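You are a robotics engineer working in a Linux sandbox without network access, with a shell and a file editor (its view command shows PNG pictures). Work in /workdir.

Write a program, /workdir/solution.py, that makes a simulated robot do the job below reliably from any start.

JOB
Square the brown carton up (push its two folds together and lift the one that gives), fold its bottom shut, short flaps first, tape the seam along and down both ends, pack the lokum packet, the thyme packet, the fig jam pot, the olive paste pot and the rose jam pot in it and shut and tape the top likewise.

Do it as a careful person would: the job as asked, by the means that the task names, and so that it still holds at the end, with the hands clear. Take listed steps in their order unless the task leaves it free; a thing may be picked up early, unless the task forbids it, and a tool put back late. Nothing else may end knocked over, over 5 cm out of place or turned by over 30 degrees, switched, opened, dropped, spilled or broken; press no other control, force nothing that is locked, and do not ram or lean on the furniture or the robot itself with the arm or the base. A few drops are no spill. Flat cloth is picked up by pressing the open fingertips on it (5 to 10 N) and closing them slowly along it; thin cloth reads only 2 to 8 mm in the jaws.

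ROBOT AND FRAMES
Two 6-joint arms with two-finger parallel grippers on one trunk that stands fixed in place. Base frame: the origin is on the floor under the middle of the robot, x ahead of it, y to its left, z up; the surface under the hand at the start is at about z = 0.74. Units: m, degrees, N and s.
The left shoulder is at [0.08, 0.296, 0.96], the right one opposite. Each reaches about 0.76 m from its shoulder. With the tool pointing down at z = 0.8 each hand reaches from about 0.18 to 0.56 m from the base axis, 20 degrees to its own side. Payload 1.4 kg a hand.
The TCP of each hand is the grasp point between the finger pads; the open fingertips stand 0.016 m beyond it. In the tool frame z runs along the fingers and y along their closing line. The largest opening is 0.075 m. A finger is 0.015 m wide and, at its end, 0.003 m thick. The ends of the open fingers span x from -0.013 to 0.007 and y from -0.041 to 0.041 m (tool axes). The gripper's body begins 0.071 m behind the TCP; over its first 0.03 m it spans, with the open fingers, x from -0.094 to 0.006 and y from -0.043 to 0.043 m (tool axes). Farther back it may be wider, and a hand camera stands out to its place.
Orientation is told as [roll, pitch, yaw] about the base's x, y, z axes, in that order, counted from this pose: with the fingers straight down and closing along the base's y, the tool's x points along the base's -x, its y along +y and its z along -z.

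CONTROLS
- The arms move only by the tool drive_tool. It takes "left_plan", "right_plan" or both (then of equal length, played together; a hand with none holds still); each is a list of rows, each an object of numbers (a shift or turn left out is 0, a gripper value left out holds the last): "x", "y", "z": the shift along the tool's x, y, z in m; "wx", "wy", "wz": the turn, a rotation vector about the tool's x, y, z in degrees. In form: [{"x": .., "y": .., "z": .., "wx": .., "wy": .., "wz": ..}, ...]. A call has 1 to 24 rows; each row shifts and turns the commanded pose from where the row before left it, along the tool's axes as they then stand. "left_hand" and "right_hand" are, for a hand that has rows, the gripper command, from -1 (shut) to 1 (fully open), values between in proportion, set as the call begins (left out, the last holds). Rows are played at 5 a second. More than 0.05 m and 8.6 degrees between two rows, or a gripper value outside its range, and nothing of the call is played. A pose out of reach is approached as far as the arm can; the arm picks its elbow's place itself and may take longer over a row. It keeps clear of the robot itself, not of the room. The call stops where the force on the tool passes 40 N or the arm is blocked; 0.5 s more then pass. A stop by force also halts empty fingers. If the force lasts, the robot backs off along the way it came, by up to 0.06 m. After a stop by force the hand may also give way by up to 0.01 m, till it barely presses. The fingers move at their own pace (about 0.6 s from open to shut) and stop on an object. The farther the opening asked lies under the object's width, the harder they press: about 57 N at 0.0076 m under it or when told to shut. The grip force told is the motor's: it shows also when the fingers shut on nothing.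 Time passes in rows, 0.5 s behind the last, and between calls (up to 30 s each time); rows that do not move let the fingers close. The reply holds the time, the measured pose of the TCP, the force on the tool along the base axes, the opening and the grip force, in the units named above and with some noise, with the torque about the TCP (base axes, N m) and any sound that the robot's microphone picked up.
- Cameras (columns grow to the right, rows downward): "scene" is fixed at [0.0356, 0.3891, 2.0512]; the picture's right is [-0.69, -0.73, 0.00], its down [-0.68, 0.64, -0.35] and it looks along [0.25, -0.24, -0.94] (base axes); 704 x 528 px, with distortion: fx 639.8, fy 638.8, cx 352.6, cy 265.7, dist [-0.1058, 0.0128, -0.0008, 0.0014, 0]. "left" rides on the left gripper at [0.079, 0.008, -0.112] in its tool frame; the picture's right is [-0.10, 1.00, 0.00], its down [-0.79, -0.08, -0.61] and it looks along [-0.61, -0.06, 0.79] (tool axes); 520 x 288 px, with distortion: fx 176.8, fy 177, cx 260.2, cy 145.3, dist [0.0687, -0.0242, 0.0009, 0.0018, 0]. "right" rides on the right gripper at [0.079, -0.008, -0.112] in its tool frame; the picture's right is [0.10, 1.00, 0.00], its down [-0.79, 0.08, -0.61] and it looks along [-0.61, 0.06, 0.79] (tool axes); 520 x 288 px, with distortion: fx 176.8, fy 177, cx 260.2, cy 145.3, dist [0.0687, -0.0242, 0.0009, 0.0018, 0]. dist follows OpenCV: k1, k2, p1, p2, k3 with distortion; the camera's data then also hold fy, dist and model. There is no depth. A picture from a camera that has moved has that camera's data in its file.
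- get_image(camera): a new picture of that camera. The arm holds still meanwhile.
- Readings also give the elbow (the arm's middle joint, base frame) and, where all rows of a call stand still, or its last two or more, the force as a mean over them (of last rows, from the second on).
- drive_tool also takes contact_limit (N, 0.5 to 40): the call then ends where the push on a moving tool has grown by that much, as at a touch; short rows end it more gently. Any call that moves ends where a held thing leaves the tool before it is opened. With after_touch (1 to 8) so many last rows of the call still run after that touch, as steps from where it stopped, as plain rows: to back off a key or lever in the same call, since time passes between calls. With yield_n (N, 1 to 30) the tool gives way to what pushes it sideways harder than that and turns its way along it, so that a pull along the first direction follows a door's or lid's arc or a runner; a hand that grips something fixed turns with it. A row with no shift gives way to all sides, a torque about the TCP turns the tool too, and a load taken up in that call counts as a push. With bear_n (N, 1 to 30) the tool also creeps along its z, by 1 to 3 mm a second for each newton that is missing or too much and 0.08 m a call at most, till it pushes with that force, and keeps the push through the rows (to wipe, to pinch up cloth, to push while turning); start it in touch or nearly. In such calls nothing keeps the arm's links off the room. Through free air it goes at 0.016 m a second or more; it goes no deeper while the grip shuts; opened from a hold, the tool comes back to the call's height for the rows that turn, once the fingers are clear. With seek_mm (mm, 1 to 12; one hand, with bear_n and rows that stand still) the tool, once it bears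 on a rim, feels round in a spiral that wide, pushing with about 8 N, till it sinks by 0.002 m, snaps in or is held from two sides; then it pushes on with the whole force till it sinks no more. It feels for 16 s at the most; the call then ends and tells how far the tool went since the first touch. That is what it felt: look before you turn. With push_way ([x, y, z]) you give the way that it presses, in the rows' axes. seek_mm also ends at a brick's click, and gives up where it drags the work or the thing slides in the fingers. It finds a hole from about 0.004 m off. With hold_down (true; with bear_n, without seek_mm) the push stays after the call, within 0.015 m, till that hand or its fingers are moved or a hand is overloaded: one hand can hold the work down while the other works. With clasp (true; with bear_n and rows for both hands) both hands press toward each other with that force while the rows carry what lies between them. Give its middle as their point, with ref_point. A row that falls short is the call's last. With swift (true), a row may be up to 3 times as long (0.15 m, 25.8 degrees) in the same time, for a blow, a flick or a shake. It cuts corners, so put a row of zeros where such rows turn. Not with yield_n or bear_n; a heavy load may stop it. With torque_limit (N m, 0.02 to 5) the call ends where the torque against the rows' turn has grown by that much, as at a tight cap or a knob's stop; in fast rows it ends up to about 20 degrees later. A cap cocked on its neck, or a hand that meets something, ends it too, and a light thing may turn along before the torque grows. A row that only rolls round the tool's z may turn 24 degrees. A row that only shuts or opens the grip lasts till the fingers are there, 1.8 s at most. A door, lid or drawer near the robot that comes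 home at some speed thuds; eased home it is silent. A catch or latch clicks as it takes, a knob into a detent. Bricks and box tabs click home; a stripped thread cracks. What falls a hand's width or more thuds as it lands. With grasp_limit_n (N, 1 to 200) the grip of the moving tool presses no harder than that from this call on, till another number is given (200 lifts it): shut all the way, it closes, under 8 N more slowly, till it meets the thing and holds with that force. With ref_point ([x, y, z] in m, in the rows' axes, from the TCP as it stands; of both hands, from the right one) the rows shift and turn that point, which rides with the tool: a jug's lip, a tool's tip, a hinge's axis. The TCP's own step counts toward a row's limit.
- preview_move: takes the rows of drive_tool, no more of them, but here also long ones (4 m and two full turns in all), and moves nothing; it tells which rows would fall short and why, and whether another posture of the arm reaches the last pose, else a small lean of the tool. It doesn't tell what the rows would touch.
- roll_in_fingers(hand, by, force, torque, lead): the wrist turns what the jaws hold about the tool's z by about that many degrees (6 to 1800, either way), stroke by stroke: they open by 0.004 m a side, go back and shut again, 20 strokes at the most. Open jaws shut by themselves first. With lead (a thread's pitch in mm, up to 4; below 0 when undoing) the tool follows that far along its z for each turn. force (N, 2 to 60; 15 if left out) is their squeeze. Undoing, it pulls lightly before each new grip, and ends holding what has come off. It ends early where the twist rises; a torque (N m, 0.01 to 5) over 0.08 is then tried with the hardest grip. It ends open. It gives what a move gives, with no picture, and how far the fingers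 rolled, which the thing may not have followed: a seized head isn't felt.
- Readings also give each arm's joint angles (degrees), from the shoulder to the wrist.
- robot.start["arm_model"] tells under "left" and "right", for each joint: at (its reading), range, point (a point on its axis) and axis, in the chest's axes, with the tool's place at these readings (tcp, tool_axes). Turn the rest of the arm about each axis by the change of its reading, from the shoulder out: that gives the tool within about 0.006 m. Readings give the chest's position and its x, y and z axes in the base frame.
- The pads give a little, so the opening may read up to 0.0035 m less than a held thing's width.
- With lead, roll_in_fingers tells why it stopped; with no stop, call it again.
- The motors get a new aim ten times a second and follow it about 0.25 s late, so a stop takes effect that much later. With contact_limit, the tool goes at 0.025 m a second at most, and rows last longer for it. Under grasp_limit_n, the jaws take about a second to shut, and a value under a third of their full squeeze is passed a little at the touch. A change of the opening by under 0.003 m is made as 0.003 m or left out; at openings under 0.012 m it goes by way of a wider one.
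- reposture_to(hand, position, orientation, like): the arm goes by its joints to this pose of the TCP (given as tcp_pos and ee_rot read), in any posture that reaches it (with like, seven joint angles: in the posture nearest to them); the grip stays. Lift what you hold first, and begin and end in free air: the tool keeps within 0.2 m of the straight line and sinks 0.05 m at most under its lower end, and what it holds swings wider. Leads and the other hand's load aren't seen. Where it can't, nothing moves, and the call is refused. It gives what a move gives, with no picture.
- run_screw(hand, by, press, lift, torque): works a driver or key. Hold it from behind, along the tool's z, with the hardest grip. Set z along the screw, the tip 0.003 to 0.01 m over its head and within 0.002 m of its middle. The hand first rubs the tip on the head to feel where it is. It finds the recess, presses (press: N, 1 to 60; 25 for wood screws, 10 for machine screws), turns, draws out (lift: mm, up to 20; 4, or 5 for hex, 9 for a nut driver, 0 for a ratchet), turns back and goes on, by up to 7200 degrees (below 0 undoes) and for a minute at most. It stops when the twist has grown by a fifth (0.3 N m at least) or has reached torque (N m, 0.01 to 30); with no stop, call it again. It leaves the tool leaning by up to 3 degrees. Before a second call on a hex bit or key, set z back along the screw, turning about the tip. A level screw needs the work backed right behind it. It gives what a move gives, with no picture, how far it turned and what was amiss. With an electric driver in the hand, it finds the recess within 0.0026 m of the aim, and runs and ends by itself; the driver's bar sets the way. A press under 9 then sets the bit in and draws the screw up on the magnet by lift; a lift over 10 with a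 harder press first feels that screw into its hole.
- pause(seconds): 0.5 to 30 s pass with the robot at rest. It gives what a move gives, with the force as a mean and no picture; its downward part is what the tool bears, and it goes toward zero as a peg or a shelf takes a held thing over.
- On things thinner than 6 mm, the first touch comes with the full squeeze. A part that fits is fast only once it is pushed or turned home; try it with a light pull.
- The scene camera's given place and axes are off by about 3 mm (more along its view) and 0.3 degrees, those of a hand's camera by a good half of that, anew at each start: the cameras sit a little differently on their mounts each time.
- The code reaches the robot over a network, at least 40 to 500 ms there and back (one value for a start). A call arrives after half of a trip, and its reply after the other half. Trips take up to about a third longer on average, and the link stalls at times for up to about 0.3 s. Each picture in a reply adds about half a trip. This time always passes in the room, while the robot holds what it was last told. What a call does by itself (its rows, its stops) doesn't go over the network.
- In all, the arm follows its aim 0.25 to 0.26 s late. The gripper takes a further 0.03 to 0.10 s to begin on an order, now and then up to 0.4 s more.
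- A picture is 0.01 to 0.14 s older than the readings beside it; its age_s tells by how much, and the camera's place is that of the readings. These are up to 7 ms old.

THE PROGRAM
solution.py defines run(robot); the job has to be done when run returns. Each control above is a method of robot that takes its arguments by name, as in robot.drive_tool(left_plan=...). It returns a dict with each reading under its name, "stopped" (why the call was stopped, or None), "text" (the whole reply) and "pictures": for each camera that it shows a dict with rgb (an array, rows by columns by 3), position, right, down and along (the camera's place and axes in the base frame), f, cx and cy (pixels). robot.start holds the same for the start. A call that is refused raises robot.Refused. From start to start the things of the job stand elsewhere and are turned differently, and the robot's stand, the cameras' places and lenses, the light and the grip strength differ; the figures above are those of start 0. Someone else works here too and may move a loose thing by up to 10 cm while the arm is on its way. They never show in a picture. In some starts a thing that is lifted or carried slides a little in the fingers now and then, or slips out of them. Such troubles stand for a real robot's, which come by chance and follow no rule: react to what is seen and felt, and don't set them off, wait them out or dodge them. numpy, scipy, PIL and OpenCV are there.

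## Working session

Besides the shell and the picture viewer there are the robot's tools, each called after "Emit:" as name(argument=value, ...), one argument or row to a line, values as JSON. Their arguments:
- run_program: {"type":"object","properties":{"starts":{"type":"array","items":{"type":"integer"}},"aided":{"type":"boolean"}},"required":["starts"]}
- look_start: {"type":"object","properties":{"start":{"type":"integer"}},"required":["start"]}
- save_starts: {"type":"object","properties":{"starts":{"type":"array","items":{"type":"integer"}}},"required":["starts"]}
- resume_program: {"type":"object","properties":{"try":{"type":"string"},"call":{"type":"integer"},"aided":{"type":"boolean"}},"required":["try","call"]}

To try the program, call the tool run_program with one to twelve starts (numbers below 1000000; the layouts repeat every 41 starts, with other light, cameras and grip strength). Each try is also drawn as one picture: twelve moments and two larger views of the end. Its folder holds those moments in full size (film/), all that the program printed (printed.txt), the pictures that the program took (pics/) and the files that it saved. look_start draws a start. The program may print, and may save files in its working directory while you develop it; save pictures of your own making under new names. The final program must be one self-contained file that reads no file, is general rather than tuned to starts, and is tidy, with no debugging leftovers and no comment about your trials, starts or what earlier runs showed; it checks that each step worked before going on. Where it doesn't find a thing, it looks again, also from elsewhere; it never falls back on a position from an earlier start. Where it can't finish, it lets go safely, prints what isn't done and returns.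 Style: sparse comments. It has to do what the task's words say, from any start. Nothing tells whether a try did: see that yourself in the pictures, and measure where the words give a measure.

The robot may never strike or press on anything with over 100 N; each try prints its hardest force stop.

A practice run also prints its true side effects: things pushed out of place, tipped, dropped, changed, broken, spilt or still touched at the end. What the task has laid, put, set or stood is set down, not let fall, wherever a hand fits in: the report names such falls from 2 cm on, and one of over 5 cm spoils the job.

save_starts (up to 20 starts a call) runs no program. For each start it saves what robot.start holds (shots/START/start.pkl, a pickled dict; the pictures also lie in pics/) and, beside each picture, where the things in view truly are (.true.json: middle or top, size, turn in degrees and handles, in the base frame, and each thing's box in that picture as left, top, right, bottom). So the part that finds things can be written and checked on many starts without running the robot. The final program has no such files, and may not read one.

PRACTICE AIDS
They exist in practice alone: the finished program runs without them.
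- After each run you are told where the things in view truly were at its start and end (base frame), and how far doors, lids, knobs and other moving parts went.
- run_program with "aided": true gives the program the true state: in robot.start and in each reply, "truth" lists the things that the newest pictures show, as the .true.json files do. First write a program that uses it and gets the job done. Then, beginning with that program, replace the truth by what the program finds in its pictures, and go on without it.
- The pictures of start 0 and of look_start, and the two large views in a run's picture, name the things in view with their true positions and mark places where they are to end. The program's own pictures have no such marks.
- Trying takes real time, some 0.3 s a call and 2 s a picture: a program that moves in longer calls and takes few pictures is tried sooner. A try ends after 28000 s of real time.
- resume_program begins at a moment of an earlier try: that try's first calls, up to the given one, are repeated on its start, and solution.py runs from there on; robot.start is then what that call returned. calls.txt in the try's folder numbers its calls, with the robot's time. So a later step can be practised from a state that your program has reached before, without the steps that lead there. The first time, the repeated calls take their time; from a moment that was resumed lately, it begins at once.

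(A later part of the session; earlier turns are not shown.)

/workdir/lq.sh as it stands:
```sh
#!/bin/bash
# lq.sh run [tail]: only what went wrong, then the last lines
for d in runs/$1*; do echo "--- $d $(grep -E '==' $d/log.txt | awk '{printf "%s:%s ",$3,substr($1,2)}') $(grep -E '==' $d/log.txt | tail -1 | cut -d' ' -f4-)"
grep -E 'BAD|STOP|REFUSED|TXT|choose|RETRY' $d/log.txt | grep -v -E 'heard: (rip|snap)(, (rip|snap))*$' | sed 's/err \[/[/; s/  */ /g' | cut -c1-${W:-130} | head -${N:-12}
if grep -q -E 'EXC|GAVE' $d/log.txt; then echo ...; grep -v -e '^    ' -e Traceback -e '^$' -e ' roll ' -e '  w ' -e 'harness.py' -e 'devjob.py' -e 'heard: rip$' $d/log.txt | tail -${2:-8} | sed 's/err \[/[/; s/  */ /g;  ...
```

Emit:
run_program(
  starts=[8,2,21,3,9,17],
  aided=true,
)

```text
start 8: the program ran to its end; ended at 1598 s after 1044 calls; force stops 0; side effects: none; picture: runs/076_start8/film.png
truly, at the start (base frame, m): brown carton middle [0.303, -0.123, 0.742], turned -87.0 degrees; lokum packet middle [0.338, 0.137, 0.759], turned 19.0 degrees; brown carton inside top [0.258, -0.125, 0.813], turned -87.0 degrees; thyme packet middle [0.452, 0.176, 0.761], turned 19.0 degrees; fig jam pot middle [0.285, 0.201, 0.765], turned 19.0 degrees; olive paste pot middle [0.36, 0.227, 0.765], turned 19.0 degrees; rose jam pot middle [0.436, 0.253, 0.765], turned 19.0 degrees; cream gift tray middle [0.387, 0.196, 0.746], turned 19.0 degrees; brown carton left wall middle [0.301, -0.093, 0.748], turned to 2.0 degrees (shut 90.0, open 0.0); brown carton left top flap middle [0.383, -0.088, 0.748], turned to 0.0 degrees (shut 90.0, open 0.0); brown carton front top flap middle [0.389, -0.118, 0.742], turned to 0.0 degrees (shut 90.0, open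 0.0); brown carton left bottom flap middle [0.219, -0.097, 0.748], turned to 0.0 degrees (shut 90.0, open 0.0); brown carton front bottom flap middle [0.216, -0.128, 0.742], turned to 0.0 degrees (shut 90.0, open 0.0); brown carton back wall middle [0.31, -0.262, 0.751], turned to 178.0 degrees (shut 90.0, open 0.0); brown carton back top flap middle [0.397, -0.257, 0.751], turned to 0.0 degrees (shut 90.0, open 0.0); brown carton back bottom flap middle [0.224, -0.267, 0.751], turned to 0.0 degrees (shut 90.0, open 0.0)
truly, at the end (base frame, m): brown carton middle [0.336, -0.114, 0.792], turned 131.0 degrees; red tape gun middle [0.392, -0.519, 0.769], turned 19.0 degrees; brown carton left wall middle [0.455, -0.141, 0.792], turned to 87.2 degrees (shut 90.0, open 0.0); cream gift tray middle [0.368, 0.238, 0.746], turned 34.0 degrees; brown carton left top flap middle [0.43, -0.115, 0.839], turned to 90.0 degrees (shut 90.0, open 0.0)
truly, parts that move: brown carton left wall turns from 90 (shut) to 0 (open) degrees: 2 at the start, 2 to 116.2 on the way, 87.2 at the end; brown carton left top flap turns from 90 (shut) to 0 (open) degrees: 0 at the start, -70 to 125.2 on the way, 90 at the end; brown carton front top flap turns from 90 (shut) to 0 (open) degrees: 0 at the start, -3.2 to 90.3 on the way, 90.3 at the end; brown carton left bottom flap turns from 90 (shut) to 0 (open) degrees: 0 at the start, -0.2 to 149.7 on the way, 89.7 at the end; brown carton front bottom flap turns from 90 (shut) to 0 (open) degrees: 0 at the start, -3.6 to 90.3 on the way, 90 at the end; brown carton back wall turns from 90 (shut) to 0 (open) degrees: 178 at the start, 63.8 to 178 on the way, 92.8 at the end; brown carton back top flap turns from 90 (shut) to 0 (open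) degrees: 0 at the start, -3.5 to 90.7 on the way, 90.3 at the end; brown carton back bottom flap turns from 90 (shut) to 0 (open) degrees: 0 at the start, -2.7 to 90.7 on the way, 90 at the end
EXC Trouble(Trouble('the carton is not as expected'))

start 2: the program ran to its end; ended at 2044 s after 1106 calls; force stops 0; side effects: none; picture: runs/076_start2/film.png
truly, at the start (base frame, m): brown carton middle [0.449, -0.208, 0.742], turned -71.0 degrees; lokum packet middle [0.652, 0.232, 0.759], turned -142.0 degrees; brown carton inside top [0.407, -0.222, 0.813], turned -71.0 degrees; thyme packet middle [0.557, 0.159, 0.761], turned -142.0 degrees; fig jam pot middle [0.724, 0.188, 0.765], turned -142.0 degrees; olive paste pot middle [0.66, 0.14, 0.765], turned -142.0 degrees; rose jam pot middle [0.597, 0.091, 0.765], turned -142.0 degrees; brown carton left bottom flap middle [0.361, -0.206, 0.748], turned to 0.0 degrees (shut 90.0, open 0.0); brown carton front bottom flap middle [0.367, -0.236, 0.742], turned to 0.0 degrees (shut 90.0, open 0.0); brown carton left wall middle [0.439, -0.18, 0.748], turned to 2.0 degrees (shut 90.0, open 0.0); brown carton left top flap middle [0.517, -0.153, 0.748], turned to 0.0 degrees (shut 90.0, open 0.0); brown carton back bottom flap middle [0.413, -0.368, 0.751], turned to 0.0 degrees (shut 90.0, open 0.0); brown carton front top flap middle [0.531, -0.18, 0.742], turned to 0.0 degrees (shut 90.0, open 0.0); brown carton back wall middle [0.494, -0.341, 0.751], turned to 178.0 degrees (shut 90.0, open 0.0); brown carton back top flap middle [0.576, -0.313, 0.751], turned to 0.0 degrees (shut 90.0, open 0.0)
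truly, at the end (base frame, m): brown carton middle [0.374, -0.138, 0.792], turned 134.0 degrees; red tape gun middle [0.564, -0.611, 0.769], turned 9.0 degrees
truly, parts that move: brown carton left bottom flap turns from 90 (shut) to 0 (open) degrees: 0 at the start, 0 to 146.7 on the way, 89.7 at the end; brown carton front bottom flap turns from 90 (shut) to 0 (open) degrees: 0 at the start, -3.3 to 90.3 on the way, 90 at the end; brown carton left wall turns from 90 (shut) to 0 (open) degrees: 2 at the start, 2 to 115.2 on the way, 87.2 at the end; brown carton left top flap turns from 90 (shut) to 0 (open) degrees: 0 at the start, -69 to 124.6 on the way, 90 at the end; brown carton back bottom flap turns from 90 (shut) to 0 (open) degrees: 0 at the start, -2.9 to 90.6 on the way, 90 at the end; brown carton front top flap turns from 90 (shut) to 0 (open) degrees: 0 at the start, -3.7 to 90.3 on the way, 90.3 at the end; brown carton back wall turns from 90 (shut) to 0 (open) degrees: 178 at the start, 64.8 to 178 on the way, 92.8 at the end; brown carton back top flap turns from 90 (shut) to 0 (open) degrees: 0 at the start, -3.8 to 90.7 on the way, 90.3 at the end

start 21: the program ran to its end; ended at 68 s after 44 calls; force stops 0; side effects: none; picture: runs/076_start21/film.png
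truly, at the start (base frame, m): lokum packet middle [0.614, 0.168, 0.759], turned 163.0 degrees; brown carton inside top [0.36, -0.247, 0.813], turned -98.0 degrees; thyme packet middle [0.499, 0.203, 0.761], turned 163.0 degrees; fig jam pot middle [0.62, 0.085, 0.765], turned 163.0 degrees; olive paste pot middle [0.544, 0.108, 0.765], turned 163.0 degrees; rose jam pot middle [0.467, 0.131, 0.765], turned 163.0 degrees; brown carton left bottom flap middle [0.327, -0.212, 0.748], turned to 0.0 degrees (shut 90.0, open 0.0); brown carton left wall middle [0.408, -0.224, 0.748], turned to 2.0 degrees (shut 90.0, open 0.0); brown carton front bottom flap middle [0.318, -0.241, 0.742], turned to 0.0 degrees (shut 90.0, open 0.0); brown carton left top flap middle [0.49, -0.236, 0.748], turned to 0.0 degrees (shut 90.0, open 0.0); brown carton front top flap middle [0.489, -0.266, 0.742], turned to 0.0 degrees (shut 90.0, open 0.0); brown carton back bottom flap middle [0.298, -0.38, 0.751], turned to 0.0 degrees (shut 90.0, open 0.0); brown carton back wall middle [0.383, -0.392, 0.751], turned to 178.0 degrees (shut 90.0, open 0.0); brown carton right bottom flap middle [0.297, -0.41, 0.744], turned to -0.0 degrees (shut 90.0, open 0.0); brown carton right wall middle [0.379, -0.422, 0.744], turned to 2.0 degrees (shut 90.0, open 0.0); brown carton back top flap middle [0.469, -0.405, 0.751], turned to 0.0 degrees (shut 90.0, open 0.0)
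truly, at the end (base frame, m): lokum packet middle [0.614, 0.168, 0.759], turned 163.0 degrees; brown carton inside top [0.36, -0.247, 0.813], turned -98.0 degrees; thyme packet middle [0.499, 0.203, 0.761], turned 163.0 degrees; fig jam pot middle [0.62, 0.085, 0.765], turned 163.0 degrees; olive paste pot middle [0.544, 0.108, 0.765], turned 163.0 degrees; rose jam pot middle [0.467, 0.131, 0.765], turned 163.0 degrees; brown carton left bottom flap middle [0.327, -0.212, 0.748], turned to 0.0 degrees (shut 90.0, open 0.0); brown carton front bottom flap middle [0.318, -0.241, 0.742], turned to 0.0 degrees (shut 90.0, open 0.0); brown carton left wall middle [0.408, -0.224, 0.748], turned to 2.0 degrees (shut 90.0, open 0.0); brown carton back bottom flap middle [0.298, -0.38, 0.751], turned to 0.0 degrees (shut 90.0, open 0.0); brown carton right bottom flap middle [0.297, -0.41, 0.744], turned to -0.0 degrees (shut 90.0, open 0.0); brown carton back wall middle [0.383, -0.392, 0.751], turned to 178.0 degrees (shut 90.0, open 0.0); brown carton left top flap middle [0.49, -0.236, 0.748], turned to 0.0 degrees (shut 90.0, open 0.0); brown carton front top flap middle [0.489, -0.266, 0.742], turned to 0.0 degrees (shut 90.0, open 0.0); brown carton right wall middle [0.379, -0.422, 0.744], turned to 2.0 degrees (shut 90.0, open 0.0); brown carton back top flap middle [0.469, -0.405, 0.751], turned to 0.0 degrees (shut 90.0, open 0.0)
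truly, parts that move: brown carton left bottom flap turns from 90 (shut) to 0 (open) degrees: 0 at the start, 0 to 0 on the way, 0 at the end; brown carton left wall turns from 90 (shut) to 0 (open) degrees: 2 at the start, 2 to 2 on the way, 2 at the end; brown carton front bottom flap turns from 90 (shut) to 0 (open) degrees: 0 at the start, 0 to 0 on the way, 0 at the end; brown carton left top flap turns from 90 (shut) to 0 (open) degrees: 0 at the start, 0 to 0 on the way, 0 at the end; brown carton front top flap turns from 90 (shut) to 0 (open) degrees: 0 at the start, 0 to 0 on the way, 0 at the end; brown carton back bottom flap turns from 90 (shut) to 0 (open) degrees: 0 at the start, 0 to 0 on the way, 0 at the end; brown carton back wall turns from 90 (shut) to 0 (open) degrees: 178 at the start, 178 to 178 on the way, 178 at the end; brown carton right bottom flap turns from 90 (shut) to 0 (open) degrees: -0 at the start, -0 to -0 on the way, -0 at the end
EXC AttributeError("'NoneType' object has no attribute 'place'")

start 3: the program ran to its end; ended at 1266 s after 662 calls; force stops 0; side effects: w gifts was pushed out of place; picture: runs/076_start3/film.png
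truly, at the start (base frame, m): brown carton middle [0.555, -0.207, 0.742], turned -119.0 degrees; lokum packet middle [0.678, 0.186, 0.759], turned 162.0 degrees; brown carton inside top [0.516, -0.186, 0.813], turned -119.0 degrees; thyme packet middle [0.564, 0.223, 0.761], turned 162.0 degrees; fig jam pot middle [0.683, 0.103, 0.765], turned 162.0 degrees; olive paste pot middle [0.607, 0.127, 0.765], turned 162.0 degrees; rose jam pot middle [0.531, 0.152, 0.765], turned 162.0 degrees; brown carton front bottom flap middle [0.479, -0.165, 0.742], turned to 0.0 degrees (shut 90.0, open 0.0); brown carton back bottom flap middle [0.411, -0.287, 0.751], turned to 0.0 degrees (shut 90.0, open 0.0); brown carton left bottom flap middle [0.497, -0.141, 0.748], turned to 0.0 degrees (shut 90.0, open 0.0); brown carton right bottom flap middle [0.4, -0.316, 0.744], turned to -0.0 degrees (shut 90.0, open 0.0); brown carton back wall middle [0.486, -0.33, 0.751], turned to 178.0 degrees (shut 90.0, open 0.0); brown carton left wall middle [0.569, -0.181, 0.748], turned to 2.0 degrees (shut 90.0, open 0.0); brown carton left top flap middle [0.641, -0.221, 0.748], turned to 0.0 degrees (shut 90.0, open 0.0); brown carton front top flap middle [0.63, -0.25, 0.742], turned to 0.0 degrees (shut 90.0, open 0.0); brown carton back top flap middle [0.562, -0.372, 0.751], turned to 0.0 degrees (shut 90.0, open 0.0)
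truly, at the end (base frame, m): brown carton middle [0.342, -0.087, 0.792], turned 134.0 degrees; lokum packet middle [0.601, 0.232, 0.759], turned 149.0 degrees; brown carton inside top [0.394, -0.037, 0.748], turned 134.0 degrees; thyme packet middle [0.498, 0.294, 0.761], turned 149.0 degrees; fig jam pot middle [0.586, 0.149, 0.765], turned 149.0 degrees; olive paste pot middle [0.518, 0.191, 0.765], turned 149.0 degrees; rose jam pot middle [0.45, 0.233, 0.765], turned 149.0 degrees; brown carton left top flap middle [0.463, -0.108, 0.875], turned to -0.1 degrees (shut 90.0, open 0.0); brown carton right top flap middle [0.321, 0.038, 0.875], turned to 0.7 degrees (shut 90.0, open 0.0); brown carton front top flap middle [0.342, -0.087, 0.879], turned to -1.4 degrees (shut 90.0, open 0.0); brown carton back top flap middle [0.441, 0.017, 0.879], turned to 1.4 degrees (shut 90.0, open 0.0); brown carton left wall middle [0.463, -0.108, 0.792], turned to 87.2 degrees (shut 90.0, open 0.0); brown carton right wall middle [0.321, 0.039, 0.792], turned to 87.2 degrees (shut 90.0, open 0.0); brown carton back wall middle [0.441, 0.017, 0.792], turned to 92.8 degrees (shut 90.0, open 0.0); brown carton left bottom flap middle [0.437, -0.083, 0.746], turned to 89.9 degrees (shut 90.0, open 0.0); brown carton right bottom flap middle [0.347, 0.014, 0.746], turned to 89.9 degrees (shut 90.0, open 0.0)
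truly, parts that move: brown carton front bottom flap turns from 90 (shut) to 0 (open) degrees: 0 at the start, -3.1 to 90.3 on the way, 90.3 at the end; brown carton back bottom flap turns from 90 (shut) to 0 (open) degrees: 0 at the start, -3.4 to 90.7 on the way, 90.3 at the end; brown carton left bottom flap turns from 90 (shut) to 0 (open) degrees: 0 at the start, 0 to 144.5 on the way, 89.9 at the end; brown carton right bottom flap turns from 90 (shut) to 0 (open) degrees: -0 at the start, -0.5 to 137.7 on the way, 89.9 at the end; brown carton back wall turns from 90 (shut) to 0 (open) degrees: 178 at the start, 63.9 to 178 on the way, 92.8 at the end; brown carton left wall turns from 90 (shut) to 0 (open) degrees: 2 at the start, 2 to 116.1 on the way, 87.2 at the end; brown carton left top flap turns from 90 (shut) to 0 (open) degrees: 0 at the start, -0.1 to 0 on the way, -0.1 at the end; brown carton front top flap turns from 90 (shut) to 0 (open) degrees: 0 at the start, -2.4 to 3 on the way, -1.4 at the end
EXC Trouble(Trouble('the right arm is stopped on its way'))

start 9: the program ran to its end; ended at 1545 s after 801 calls; force stops 0; side effects: none; picture: runs/076_start9/film.png
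truly, at the start (base frame, m): brown carton middle [0.386, -0.129, 0.742], turned -78.0 degrees; lokum packet middle [0.424, 0.166, 0.759], turned 30.0 degrees; brown carton inside top [0.342, -0.138, 0.813], turned -78.0 degrees; thyme packet middle [0.527, 0.226, 0.761], turned 30.0 degrees; fig jam pot middle [0.358, 0.218, 0.765], turned 30.0 degrees; olive paste pot middle [0.428, 0.258, 0.765], turned 30.0 degrees; rose jam pot middle [0.497, 0.298, 0.765], turned 30.0 degrees; brown carton left bottom flap middle [0.299, -0.116, 0.748], turned to 0.0 degrees (shut 90.0, open 0.0); brown carton left wall middle [0.38, -0.099, 0.748], turned to 2.0 degrees (shut 90.0, open 0.0); brown carton front bottom flap middle [0.301, -0.146, 0.742], turned to 0.0 degrees (shut 90.0, open 0.0); brown carton left top flap middle [0.46, -0.083, 0.748], turned to 0.0 degrees (shut 90.0, open 0.0); brown carton front top flap middle [0.47, -0.111, 0.742], turned to 0.0 degrees (shut 90.0, open 0.0); brown carton back bottom flap middle [0.329, -0.283, 0.751], turned to 0.0 degrees (shut 90.0, open 0.0); brown carton back wall middle [0.414, -0.266, 0.751], turned to 178.0 degrees (shut 90.0, open 0.0); brown carton back top flap middle [0.498, -0.248, 0.751], turned to 0.0 degrees (shut 90.0, open 0.0); carton leaflet middle [0.691, -0.16, 0.873], turned -86.0 degrees
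truly, at the end (base frame, m): brown carton middle [0.451, -0.206, 0.861], turned -29.0 degrees; lokum packet middle [0.408, 0.206, 0.759], turned 28.0 degrees; brown carton inside top [0.486, -0.144, 0.906], turned -29.0 degrees; thyme packet middle [0.513, 0.262, 0.761], turned 28.0 degrees; fig jam pot middle [0.344, 0.26, 0.765], turned 28.0 degrees; olive paste pot middle [0.415, 0.298, 0.765], turned 28.0 degrees; rose jam pot middle [0.486, 0.335, 0.765], turned 28.0 degrees; brown carton back bottom flap middle [0.509, -0.115, 0.912], turned to 90.2 degrees (shut 90.0, open 0.0); brown carton back wall middle [0.526, -0.084, 0.861], turned to 92.8 degrees (shut 90.0, open 0.0); brown carton right bottom flap middle [0.547, -0.176, 0.908], turned to 89.9 degrees (shut 90.0, open 0.0); brown carton left bottom flap middle [0.43, -0.115, 0.908], turned to 89.9 degrees (shut 90.0, open 0.0); brown carton front bottom flap middle [0.468, -0.175, 0.912], turned to 90.2 degrees (shut 90.0, open 0.0); brown carton right wall middle [0.578, -0.195, 0.861], turned to 87.2 degrees (shut 90.0, open 0.0); brown carton left wall middle [0.4, -0.096, 0.861], turned to 87.2 degrees (shut 90.0, open 0.0); carton leaflet middle [0.725, -0.171, 0.873], turned -93.0 degrees; brown carton left top flap middle [0.4, -0.096, 0.779], turned to 0.0 degrees (shut 90.0, open 0.0)
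truly, parts that move: brown carton left bottom flap turns from 90 (shut) to 0 (open) degrees: 0 at the start, 0 to 147.6 on the way, 89.9 at the end; brown carton left wall turns from 90 (shut) to 0 (open) degrees: 2 at the start, 2 to 116.2 on the way, 87.2 at the end; brown carton front bottom flap turns from 90 (shut) to 0 (open) degrees: 0 at the start, -3.4 to 90.3 on the way, 90.2 at the end; brown carton left top flap turns from 90 (shut) to 0 (open) degrees: 0 at the start, 0 to 0 on the way, 0 at the end; brown carton front top flap turns from 90 (shut) to 0 (open) degrees: 0 at the start, -0.7 to 2.3 on the way, -0.2 at the end; brown carton back bottom flap turns from 90 (shut) to 0 (open) degrees: 0 at the start, -2.4 to 90.4 on the way, 90.2 at the end; brown carton back wall turns from 90 (shut) to 0 (open) degrees: 178 at the start, 63.8 to 178 on the way, 92.8 at the end; brown carton back top flap turns from 90 (shut) to 0 (open) degrees: 0 at the start, -1.1 to 1.7 on the way, 1 at the end
EXC Trouble(Trouble('the carton does not get to its place'))

start 17: the program ran to its end; ended at 1334 s after 869 calls; force stops 0; side effects: none; picture: runs/076_start17/film.png
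truly, at the start (base frame, m): lokum packet middle [0.553, 0.251, 0.759], turned 1.0 degrees; brown carton inside top [0.523, -0.124, 0.813], turned 141.0 degrees; thyme packet middle [0.673, 0.253, 0.761], turned 1.0 degrees; fig jam pot middle [0.522, 0.328, 0.765], turned 1.0 degrees; olive paste pot middle [0.602, 0.33, 0.765], turned 1.0 degrees; rose jam pot middle [0.682, 0.331, 0.765], turned 1.0 degrees; brown carton back top flap middle [0.332, -0.137, 0.751], turned to 0.0 degrees (shut 90.0, open 0.0); brown carton right wall middle [0.363, -0.051, 0.744], turned to 2.0 degrees (shut 90.0, open 0.0); brown carton back wall middle [0.386, -0.07, 0.751], turned to 178.0 degrees (shut 90.0, open 0.0); brown carton right bottom flap middle [0.415, 0.013, 0.744], turned to -0.0 degrees (shut 90.0, open 0.0); brown carton back bottom flap middle [0.44, -0.003, 0.751], turned to 0.0 degrees (shut 90.0, open 0.0); brown carton front top flap middle [0.441, -0.225, 0.742], turned to 0.0 degrees (shut 90.0, open 0.0); brown carton left top flap middle [0.466, -0.241, 0.748], turned to 0.0 degrees (shut 90.0, open 0.0); brown carton left wall middle [0.518, -0.177, 0.748], turned to 2.0 degrees (shut 90.0, open 0.0); brown carton front bottom flap middle [0.549, -0.091, 0.742], turned to 0.0 degrees (shut 90.0, open 0.0); brown carton left bottom flap middle [0.57, -0.113, 0.748], turned to 0.0 degrees (shut 90.0, open 0.0)
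truly, at the end (base frame, m): brown carton middle [0.369, -0.137, 0.792], turned 135.0 degrees; red tape gun middle [0.509, -0.5, 0.769], turned 1.0 degrees
truly, parts that move: brown carton back top flap turns from 90 (shut) to 0 (open) degrees: 0 at the start, -2.9 to 90.6 on the way, 90.3 at the end; brown carton right wall turns from 90 (shut) to 0 (open) degrees: 2 at the start, 2 to 117.3 on the way, 87.2 at the end; brown carton back wall turns from 90 (shut) to 0 (open) degrees: 178 at the start, 62.7 to 178 on the way, 92.8 at the end; brown carton right bottom flap turns from 90 (shut) to 0 (open) degrees: -0 at the start, -0 to 138.6 on the way, 89.7 at the end; brown carton back bottom flap turns from 90 (shut) to 0 (open) degrees: 0 at the start, -2.7 to 90.6 on the way, 90 at the end; brown carton front top flap turns from 90 (shut) to 0 (open) degrees: 0 at the start, -3 to 90.3 on the way, 90.3 at the end; brown carton left top flap turns from 90 (shut) to 0 (open) degrees: 0 at the start, -71.1 to 124.1 on the way, 90 at the end; brown carton left wall turns from 90 (shut) to 0 (open) degrees: 2 at the start, 2 to 117.3 on the way, 87.2 at the end
```

```bash
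cd /workdir && sort -k2 -n /tmp/mem.log | tail -2; N=25 W=220 ./lq.sh 076 10
```

```text
09:33:32 2404 21
09:34:32 2410 21
--- runs/076_start17 0:61 1:80 2:190 3:248 4:320 5:427 6:477 7:626 8:657 9:738 10:820 11:869  t=1334 cpu=86 real=2250 rss=494
--- runs/076_start2 0:60 1:85 2:181 3:237 4:307 5:499 6:548 7:736 8:764 9:845 10:1020 11:1106  t=2044 cpu=118 real=3197 rss=502
#405 RETRY the tape does not lie right tape:441 - []
#428 see hold_flaps o(441 -94 58.1) 87 90,90,90,90 [-7, 2] [-1. 1.] BAD o(434 -91 57.0) 88 118,121,55,111 
#502 see tip_over o(458 -108 61.3) 87 90,90,90,90 [-8, 1] [-0. -0.] BAD o(449 -107 61.1) 87 127,121,54,110 
#505 see tip_over o(458 -108 61.3) 87 90,90,90,90 [-6, 1] [1. 1.] BAD o(452 -107 62.0) 89 129,121,56,110 
#629 STOP stopped in row 4 (left hand): the held thing left the tool; the commanded pose is now the measured one
#632 RETRY what the hand held has slipped out pack:598/pack_good:574/lift:102/move:50/move:354 s(370 -49 41.2) 93 -1,-39,1,-39 [('fig jam pot', [536, 314, 765], -63.0, 0)]
#656 STOP stopped in row 4 (left hand): the held thing left the tool; the commanded pose is now the measured one
#659 RETRY what the hand held has slipped out pack:598/pack_good:574/lift:102/move:50/move:354 s(370 -49 41.2) 93 -1,-39,1,-39 [('fig jam pot', [528, 314, 765], -65.0, 0)]
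#927 RETRY the tape does not lie right tape:441 - []
#950 see hold_flaps s(422 -86 44.4) 93 90,90,90,90 [-6, 2] [-0. 1.] BAD s(416 -83 44.0) 94 105,110,56,103 
#1043 loc tray (550 212 -62.0) err (-1 -16 -0.2) BAD 
#1046 loc tray (550 212 -62.0) err (5 -20 0.7) BAD 
#1057 loc tray (550 212 -62.0) err (1 -25 -2.5) BAD 
#1076 loc tray (545 219 -63.0) err (1 -17 0.5) BAD 
#1100 TXT left hand out of reach, approached as far as the arm can: row 1 (row 1: the arm can't take that pose from this posture; short by 0.0 m and 3.0 degrees)
--- runs/076_start21  
#37 TXT right hand out of reach, approached as far as the arm can: row 14 (row 14: the arm would meet the robot's body; short by 0.009 m and 4.0 degrees)
#39 TXT right hand out of reach, approached as far as the arm can: row 1 (row 1: the arm would meet the robot's body; short by 0.008 m and 4.0 degrees)
#41 TXT right hand out of reach, approached as far as the arm can: row 1 (row 1: the arm would meet the robot's body; short by 0.006 m and 4.0 degrees)
 return log('RETRY',w[1],'/'.join(f'{f.name}:{f.lineno}' for f in traceback.extract_tb(w[1].__traceback__)[1:]),cs(true_carton(s,s.carton,s.robot.n-2)),[(k,mm(t['centre']),t.get('yaw'),t.get('tilt')) for k,t in s.robot.t
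...
#37 TXT right hand out of reach, approached as far as the arm can: row 14 (row 14: the arm would meet the robot's body; short by 0.009 m and 4.0 degrees)
#39 TXT right hand out of reach, approached as far as the arm can: row 1 (row 1: the arm would meet the robot's body; short by 0.008 m and 4.0 degrees)
#41 TXT right hand out of reach, approached as far as the arm can: row 1 (row 1: the arm would meet the robot's body; short by 0.006 m and 4.0 degrees)
#44 EXC .py 677, in do
AttributeError: 'NoneType' object has no attribute 'place'
--- runs/076_start3 0:61 1:83 2:201 3:258 4:329 5:516 6:564  t=1077 cpu=71 real=1831 rss=498
#425 RETRY the tape does not lie right tape:441 - []
#446 see hold_flaps o(445 -93 57.6) 87 90,90,90,90 [-5, 1] [-0. 1.] BAD o(440 -92 57.6) 88 101,112,109,117 
#586 TXT right hand out of reach, approached as far as the arm can: row 16 (row 16: the arm would meet the other arm; short by 0.006 m and 1.0 degrees)
#588 TXT right hand out of reach, approached as far as the arm can: row 1 (row 1: the arm would meet the other arm; short by 0.009 m and 1.0 degrees)
#590 TXT right hand out of reach, approached as far as the arm can: row 1 (row 1: the arm would meet the other arm; short by 0.01 m and 1.0 degrees)
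#593 RETRY the right arm is stopped on its way pack:594/splay:542/approach:59/approach:103/travel:94 s(392 -35 44.0) 93 -1,-0,1,1 []
#595 TXT left hand out of reach, approached as far as the arm can: row 1 (row 1: the arm would meet the other arm; short by 0.013 m and 0.0 degrees)
#609 TXT right hand out of reach, approached as far as the arm can: row 16 (row 16: the arm would meet the other arm; short by 0.006 m and 1.0 degrees)
#611 TXT right hand out of reach, approached as far as the arm can: row 1 (row 1: the arm would meet the other arm; short by 0.007 m and 1.0 degrees)
#613 TXT right hand out of reach, approached as far as the arm can: row 1 (row 1: the arm would meet the other arm; short by 0.007 m and 1.0 degrees)
#616 RETRY the right arm is stopped on its way pack:594/splay:542/approach:59/approach:103/travel:94 s(392 -35 44.0) 93 -1,-0,1,1 []
#618 TXT left hand out of reach, approached as far as the arm can: row 1 (row 1: the arm would meet the other arm; short by 0.012 m and 0.0 degrees)
#632 TXT right hand out of reach, approached as far as the arm can: row 16 (row 16: the arm would meet the other arm; short by 0.009 m and 1.0 degrees)
#634 TXT right hand out of reach, approached as far as the arm can: row 1 (row 1: the arm would meet the other arm; short by 0.011 m and 1.0 degrees)
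#636 TXT right hand out of reach, approached as far as the arm can: row 1 (row 1: the arm would meet the other arm; short by 0.01 m and 1.0 degrees)
#639 RETRY the right arm is stopped on its way pack:594/splay:542/approach:59/approach:103/travel:94 s(392 -35 44.0) 93 -1,-0,1,1 []
#641 TXT left hand out of reach, approached as far as the arm can: row 1 (row 1: the arm would meet the other arm; short by 0.015 m and 0.0 degrees)
#655 TXT right hand out of reach, approached as far as the arm can: row 16 (row 16: the arm would meet the other arm; short by 0.005 m and 1.0 degrees)
#657 TXT right hand out of reach, approached as far as the arm can: row 1 (row 1: the arm would meet the other arm; short by 0.004 m and 1.0 degrees)
#659 TXT right hand out of reach, approached as far as the arm can: row 1 (row 1: the arm would meet the other arm; short by 0.004 m and 1.0 degrees)
#662 RETRY the right arm is stopped on its way pack:594/splay:542/approach:59/approach:103/travel:94 s(392 -35 44.0) 93 -1,-0,1,1 []
...
#639 RETRY the right arm is stopped on its way pack:594/splay:542/approach:59/approach:103/travel:94 s(392 -35 44.0) 93 -1,-0,1,1 []
#641 TXT left hand out of reach, approached as far as the arm can: row 1 (row 1: the arm would meet the other arm; short by 0.015 m and 0.0 degrees)
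#651 recovered s(387 -34 44.1) 93 -2,4,2,-0 true s(392 -35 44.0) 93 -1,-0,1,1
#654 see splay s(392 -35 43.9) 93 -1,-0,1,1 [-5, 1] [-0. -0.] 
#655 TXT right hand out of reach, approached as far as the arm can: row 16 (row 16: the arm would meet the other arm; short by 0.005 m and 1.0 degrees)
#657 TXT right hand out of reach, approached as far as the arm can: row 1 (row 1: the arm would meet the other arm; short by 0.004 m and 1.0 degrees)
#659 TXT right hand out of reach, approached as far as the arm can: row 1 (row 1: the arm would meet the other arm; short by 0.004 m and 1.0 degrees)
#662 RETRY the right arm is stopped on its way pack:594/splay:542/approach:59/approach:103/travel:94 s(392 -35 44.0) 93 -1,-0,1,1 []
 steps.py 679, in do
core.Trouble: the right arm is stopped on its way
--- runs/076_start8 0:65 1:86 2:151 3:207 4:279 5:387 6:460 7:593 8:620 9:704  t=1116 cpu=77 real=1917 rss=493
#65 loc thyme (452 176 19.0) err (-1 -0 10.0) BAD 
#111 TXT left hand out of reach, approached as far as the arm can: row 7 (row 7: the arm would meet the robot's body; short by 0.003 m and 1.0 degrees)
#359 TXT right hand out of reach, approached as far as the arm can: row 5 (row 5: the arm would meet the other arm; short by 0.007 m and 2.0 degrees)
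#360 TXT right hand out of reach, approached as far as the arm can: row 1 (row 1: the arm would meet the other arm; short by 0.013 m and 4.0 degrees)
#755 TXT right hand out of reach, approached as far as the arm can: row 5 (row 5: the arm would meet the other arm; short by 0.004 m and 2.0 degrees)
#781 see BAD none tape s(386 -62 41.0) 93 90,90,90,90 pred s(383 -64 41.4) 93 90,90,90,90
#784 RETRY the carton is not as expected tape:439/see:49 s(386 -62 41.0) 93 90,90,90,90 []
#844 TXT right hand out of reach, approached as far as the arm can: row 4 (row 4: the arm would meet the other arm; short by 0.005 m and 2.0 degrees)
#870 see BAD none tape s(387 -63 41.1) 93 90,90,90,90 pred s(384 -67 41.3) 94 90,90,90,90
#873 RETRY the carton is not as expected tape:439/see:49 s(387 -63 41.1) 93 90,90,90,90 []
#929 TXT right hand out of reach, approached as far as the arm can: row 4 (row 4: the arm would meet the other arm; short by 0.004 m and 1.0 degrees)
#955 see BAD none tape s(387 -64 41.6) 93 90,90,90,90 pred s(385 -66 41.7) 93 90,90,90,90
#958 RETRY the carton is not as expected tape:439/see:49 s(387 -64 41.6) 93 90,90,90,90 []
#1015 TXT right hand out of reach, approached as far as the arm can: row 4 (row 4: the arm would meet the other arm; short by 0.005 m and 2.0 degrees)
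#1041 see BAD none tape s(388 -64 41.1) 93 90,90,90,90 pred s(386 -67 41.5) 94 90,90,90,90
#1044 RETRY the carton is not as expected tape:439/see:49 s(388 -64 41.1) 93 90,90,90,90 []
...
#1010 note gun end roller [-1, 77, 116] off [3, 1, -6] s(387 -64 41.2) 93 90,90,90,90
#1015 TXT right hand out of reach, approached as far as the arm can: row 4 (row 4: the arm would meet the other arm; short by 0.005 m and 2.0 degrees)
#1020 TXT heard: snap, rip
#1022 note gun down roller [-2, 115, 50] off [1, 4, -5] s(388 -64 41.1) 93 90,90,90,90
#1023 TXT heard: snap, rip
#1024 TXT heard: snap
#1041 see BAD none tape s(388 -64 41.1) 93 90,90,90,90 pred s(386 -67 41.5) 94 90,90,90,90
#1044 RETRY the carton is not as expected tape:439/see:49 s(388 -64 41.1) 93 90,90,90,90 []
 steps.py 679, in do
core.Trouble: the carton is not as expected
--- runs/076_start9 0:61 1:84 2:181 3:240 4:312  t=638 cpu=46 real=1050 rss=501
#396 RETRY the tape does not lie right tape:441 o(432 -95 58.4) 87 90,90,90,90 []
#448 STOP stopped in row 6 (left hand): the arm was blocked (hand on something outside); the commanded pose is now the measured one
#493 RETRY the tape does not lie right tape:441 o(509 -150 65.9) 87 90,90,90,90 []
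#650 RETRY the carton does not get to its place tape:431/nudge:485 o(498 -156 59.8) 87 90,90,90,90 []
#654 TXT right hand out of reach, approached as far as the arm can: row 5 (row 5: joint 4 at its end (1 is at the shoulder); short by 0.006 m and 0.0 degrees)
#801 RETRY the carton does not get to its place tape:431/nudge:485 o(489 -145 61.0) 87 90,90,90,90 []
...
#781 opt nudge [0, 25, 0]
#784 note nudge right (0, -0.4, 0.016) [ 0.503 -0.13 63.937]
#786 see nudge o(498 -128 64.7) 87 90,90,90,90 [7, 0] [1. 0.] 
#790 see nudge o(498 -128 64.7) 87 90,90,90,90 [7, 1] [ 1. -0.] 
#790 opt nudge [75, 40, 270]
#796 note nudge left (180, 0.4, 0.016) [ 0.495 -0.138 62.825]
#798 see nudge o(489 -145 61.0) 87 90,90,90,90 [6, -1] [-0. 1.] 
#801 RETRY the carton does not get to its place tape:431/nudge:485 o(489 -145 61.0) 87 90,90,90,90 []
 steps.py 679, in do
core.Trouble: the carton does not get to its place
```

```bash
cd /workdir; for s in 2 3 9 17 8; do echo == $s; grep -E 'note tape' runs/076_start$s/log.txt | cut -c1-200; done; sed -n 1,400p sight.py | grep -n "def \|^class " ; cat eyes.py | grep -n "def "; grep -n "def " room.py
```

```text
== 2
#491 note tape top [[0.69, 0.68, 0.67]]
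#495 note tape near [[-1.0], [0.66]]
#499 note tape far [[-1.0], [0.51]]
#1013 note tape top [[0.66, 0.66, 0.65]]
#1016 note tape near [[-1.0], [0.86]]
#1020 note tape far [[-1.0], [0.35]]
== 3
#508 note tape top [[0.61, 0.59, 0.57]]
#512 note tape near [[-1.0], [0.63]]
#516 note tape far [[-1.0], [0.99]]
== 9
#393 note tape top [[0.66, 0.68, 0.01], [0.64, 0.7, 0.01], [0.14, 0.27, 0.02], [0.48, 0.1, 0.02]]
#482 note tape top [[0.65, 0.67, 0.65]]
#490 note tape near [[0.02], [0.01], [0.01], [0.01]]
== 17
#422 note tape top [[0.66, 0.64, 0.65]]
#423 note tape near [[0.9]]
#427 note tape far [[-1.0], [0.32]]
#815 note tape top [[0.64, 0.64, 0.64]]
#816 note tape near [[0.93]]
#820 note tape far [[-1.0], [1.04]]
== 8
#380 note tape top [[0.59, 0.35, -1.0], [0.64, 0.71, 0.71]]
#383 note tape near [[-1.0], [0.89]]
#387 note tape far [[-1.0], [0.23]]
8:def tones(rgb):
14:def over(x, level, soft):
18:def under(x, level, soft):
22:def card_colour(light, red, yellow):
44:def lookup(image, uv, outside=0):
50:class View:
53:    def __init__(self, camera, picture, pose, balls, wood):
72:    def project(self, points, clamp=False):
83:    def rays(self, uv):
88:    def vote(self, kind):
102:    def slopes(self):
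108:    def contrast(self, uv, normal, offsets):
122:class Boxes:
123:    def __init__(self, boxes):
129:    def place(self, index, local):
132:    def corners(self):
135:    def hide(self, eye, points):
142:    def outline(self, view, step=0.009):
167:def edge_terms(view, model, blur):
187:def fit_edges(views, build, x, spread, blurs=(0.005, 0.004, 0.003, 0.002, 0.0015, 0.001, 0.001)):
204:def ring(centre, radius, *heights):
209:def overlap(views, parts):
228:def climb(score, x, step, halvings=4):
247:def chart(views, kind, height):
259:def search(layers, yaws, allowed=1):
274:def patch(x, y, half_x, half_y, rim=0.0):
281:def spot(x, y, radius, rim):
8:def given_pose(picture):
14:    def __init__(self, rig):
21:    def mount(self, hand):
25:    def place(self, camera, joints):
31:    def view(self, camera, picture=None):
40:    def learn_wood(self, views):
51:    def set_errors(self, x, views):
58:    def calibrate(self, views, matches, widths, flat=None):
98:def match_features(views):
114:def flat_carton(x):
118:def find_flat(views):
125:    def slots(x):
19:def find_front(views):
25:def leaflet_face(x):
29:def leaflet_boxes(x):
33:def find_leaflet(views, front):
34:    def foot(u, v):
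42:def gun_parts(pose):
47:def lying_gun(x):
51:def find_gun(views, allowed):
60:def good_part(name, pose):
65:def standing_good(name, x, foot=0.004):
69:def find_good(views, name, allowed):
81:def near(point, radius):
85:def find_tray(views, allowed):
92:def find_thing(views, name, allowed):
96:def refine(views, carton, blurs=(0.005, 0.004, 0.003, 0.002, 0.0015, 0.001)):
101:def silhouette(views, carton, grown=0):
105:def likeness(views, carton, wall=None):
114:def fit_flaps(views, carton, walls):
118:        def worth(angle):
126:def fit_place(views, carton, loose):
127:    def outline(x):
130:    def from_start(x):
142:def find_carton(views, guesses, loose=()):
156:def tape_patches(carton, part):
163:def tape_contrast(view, patch):
```

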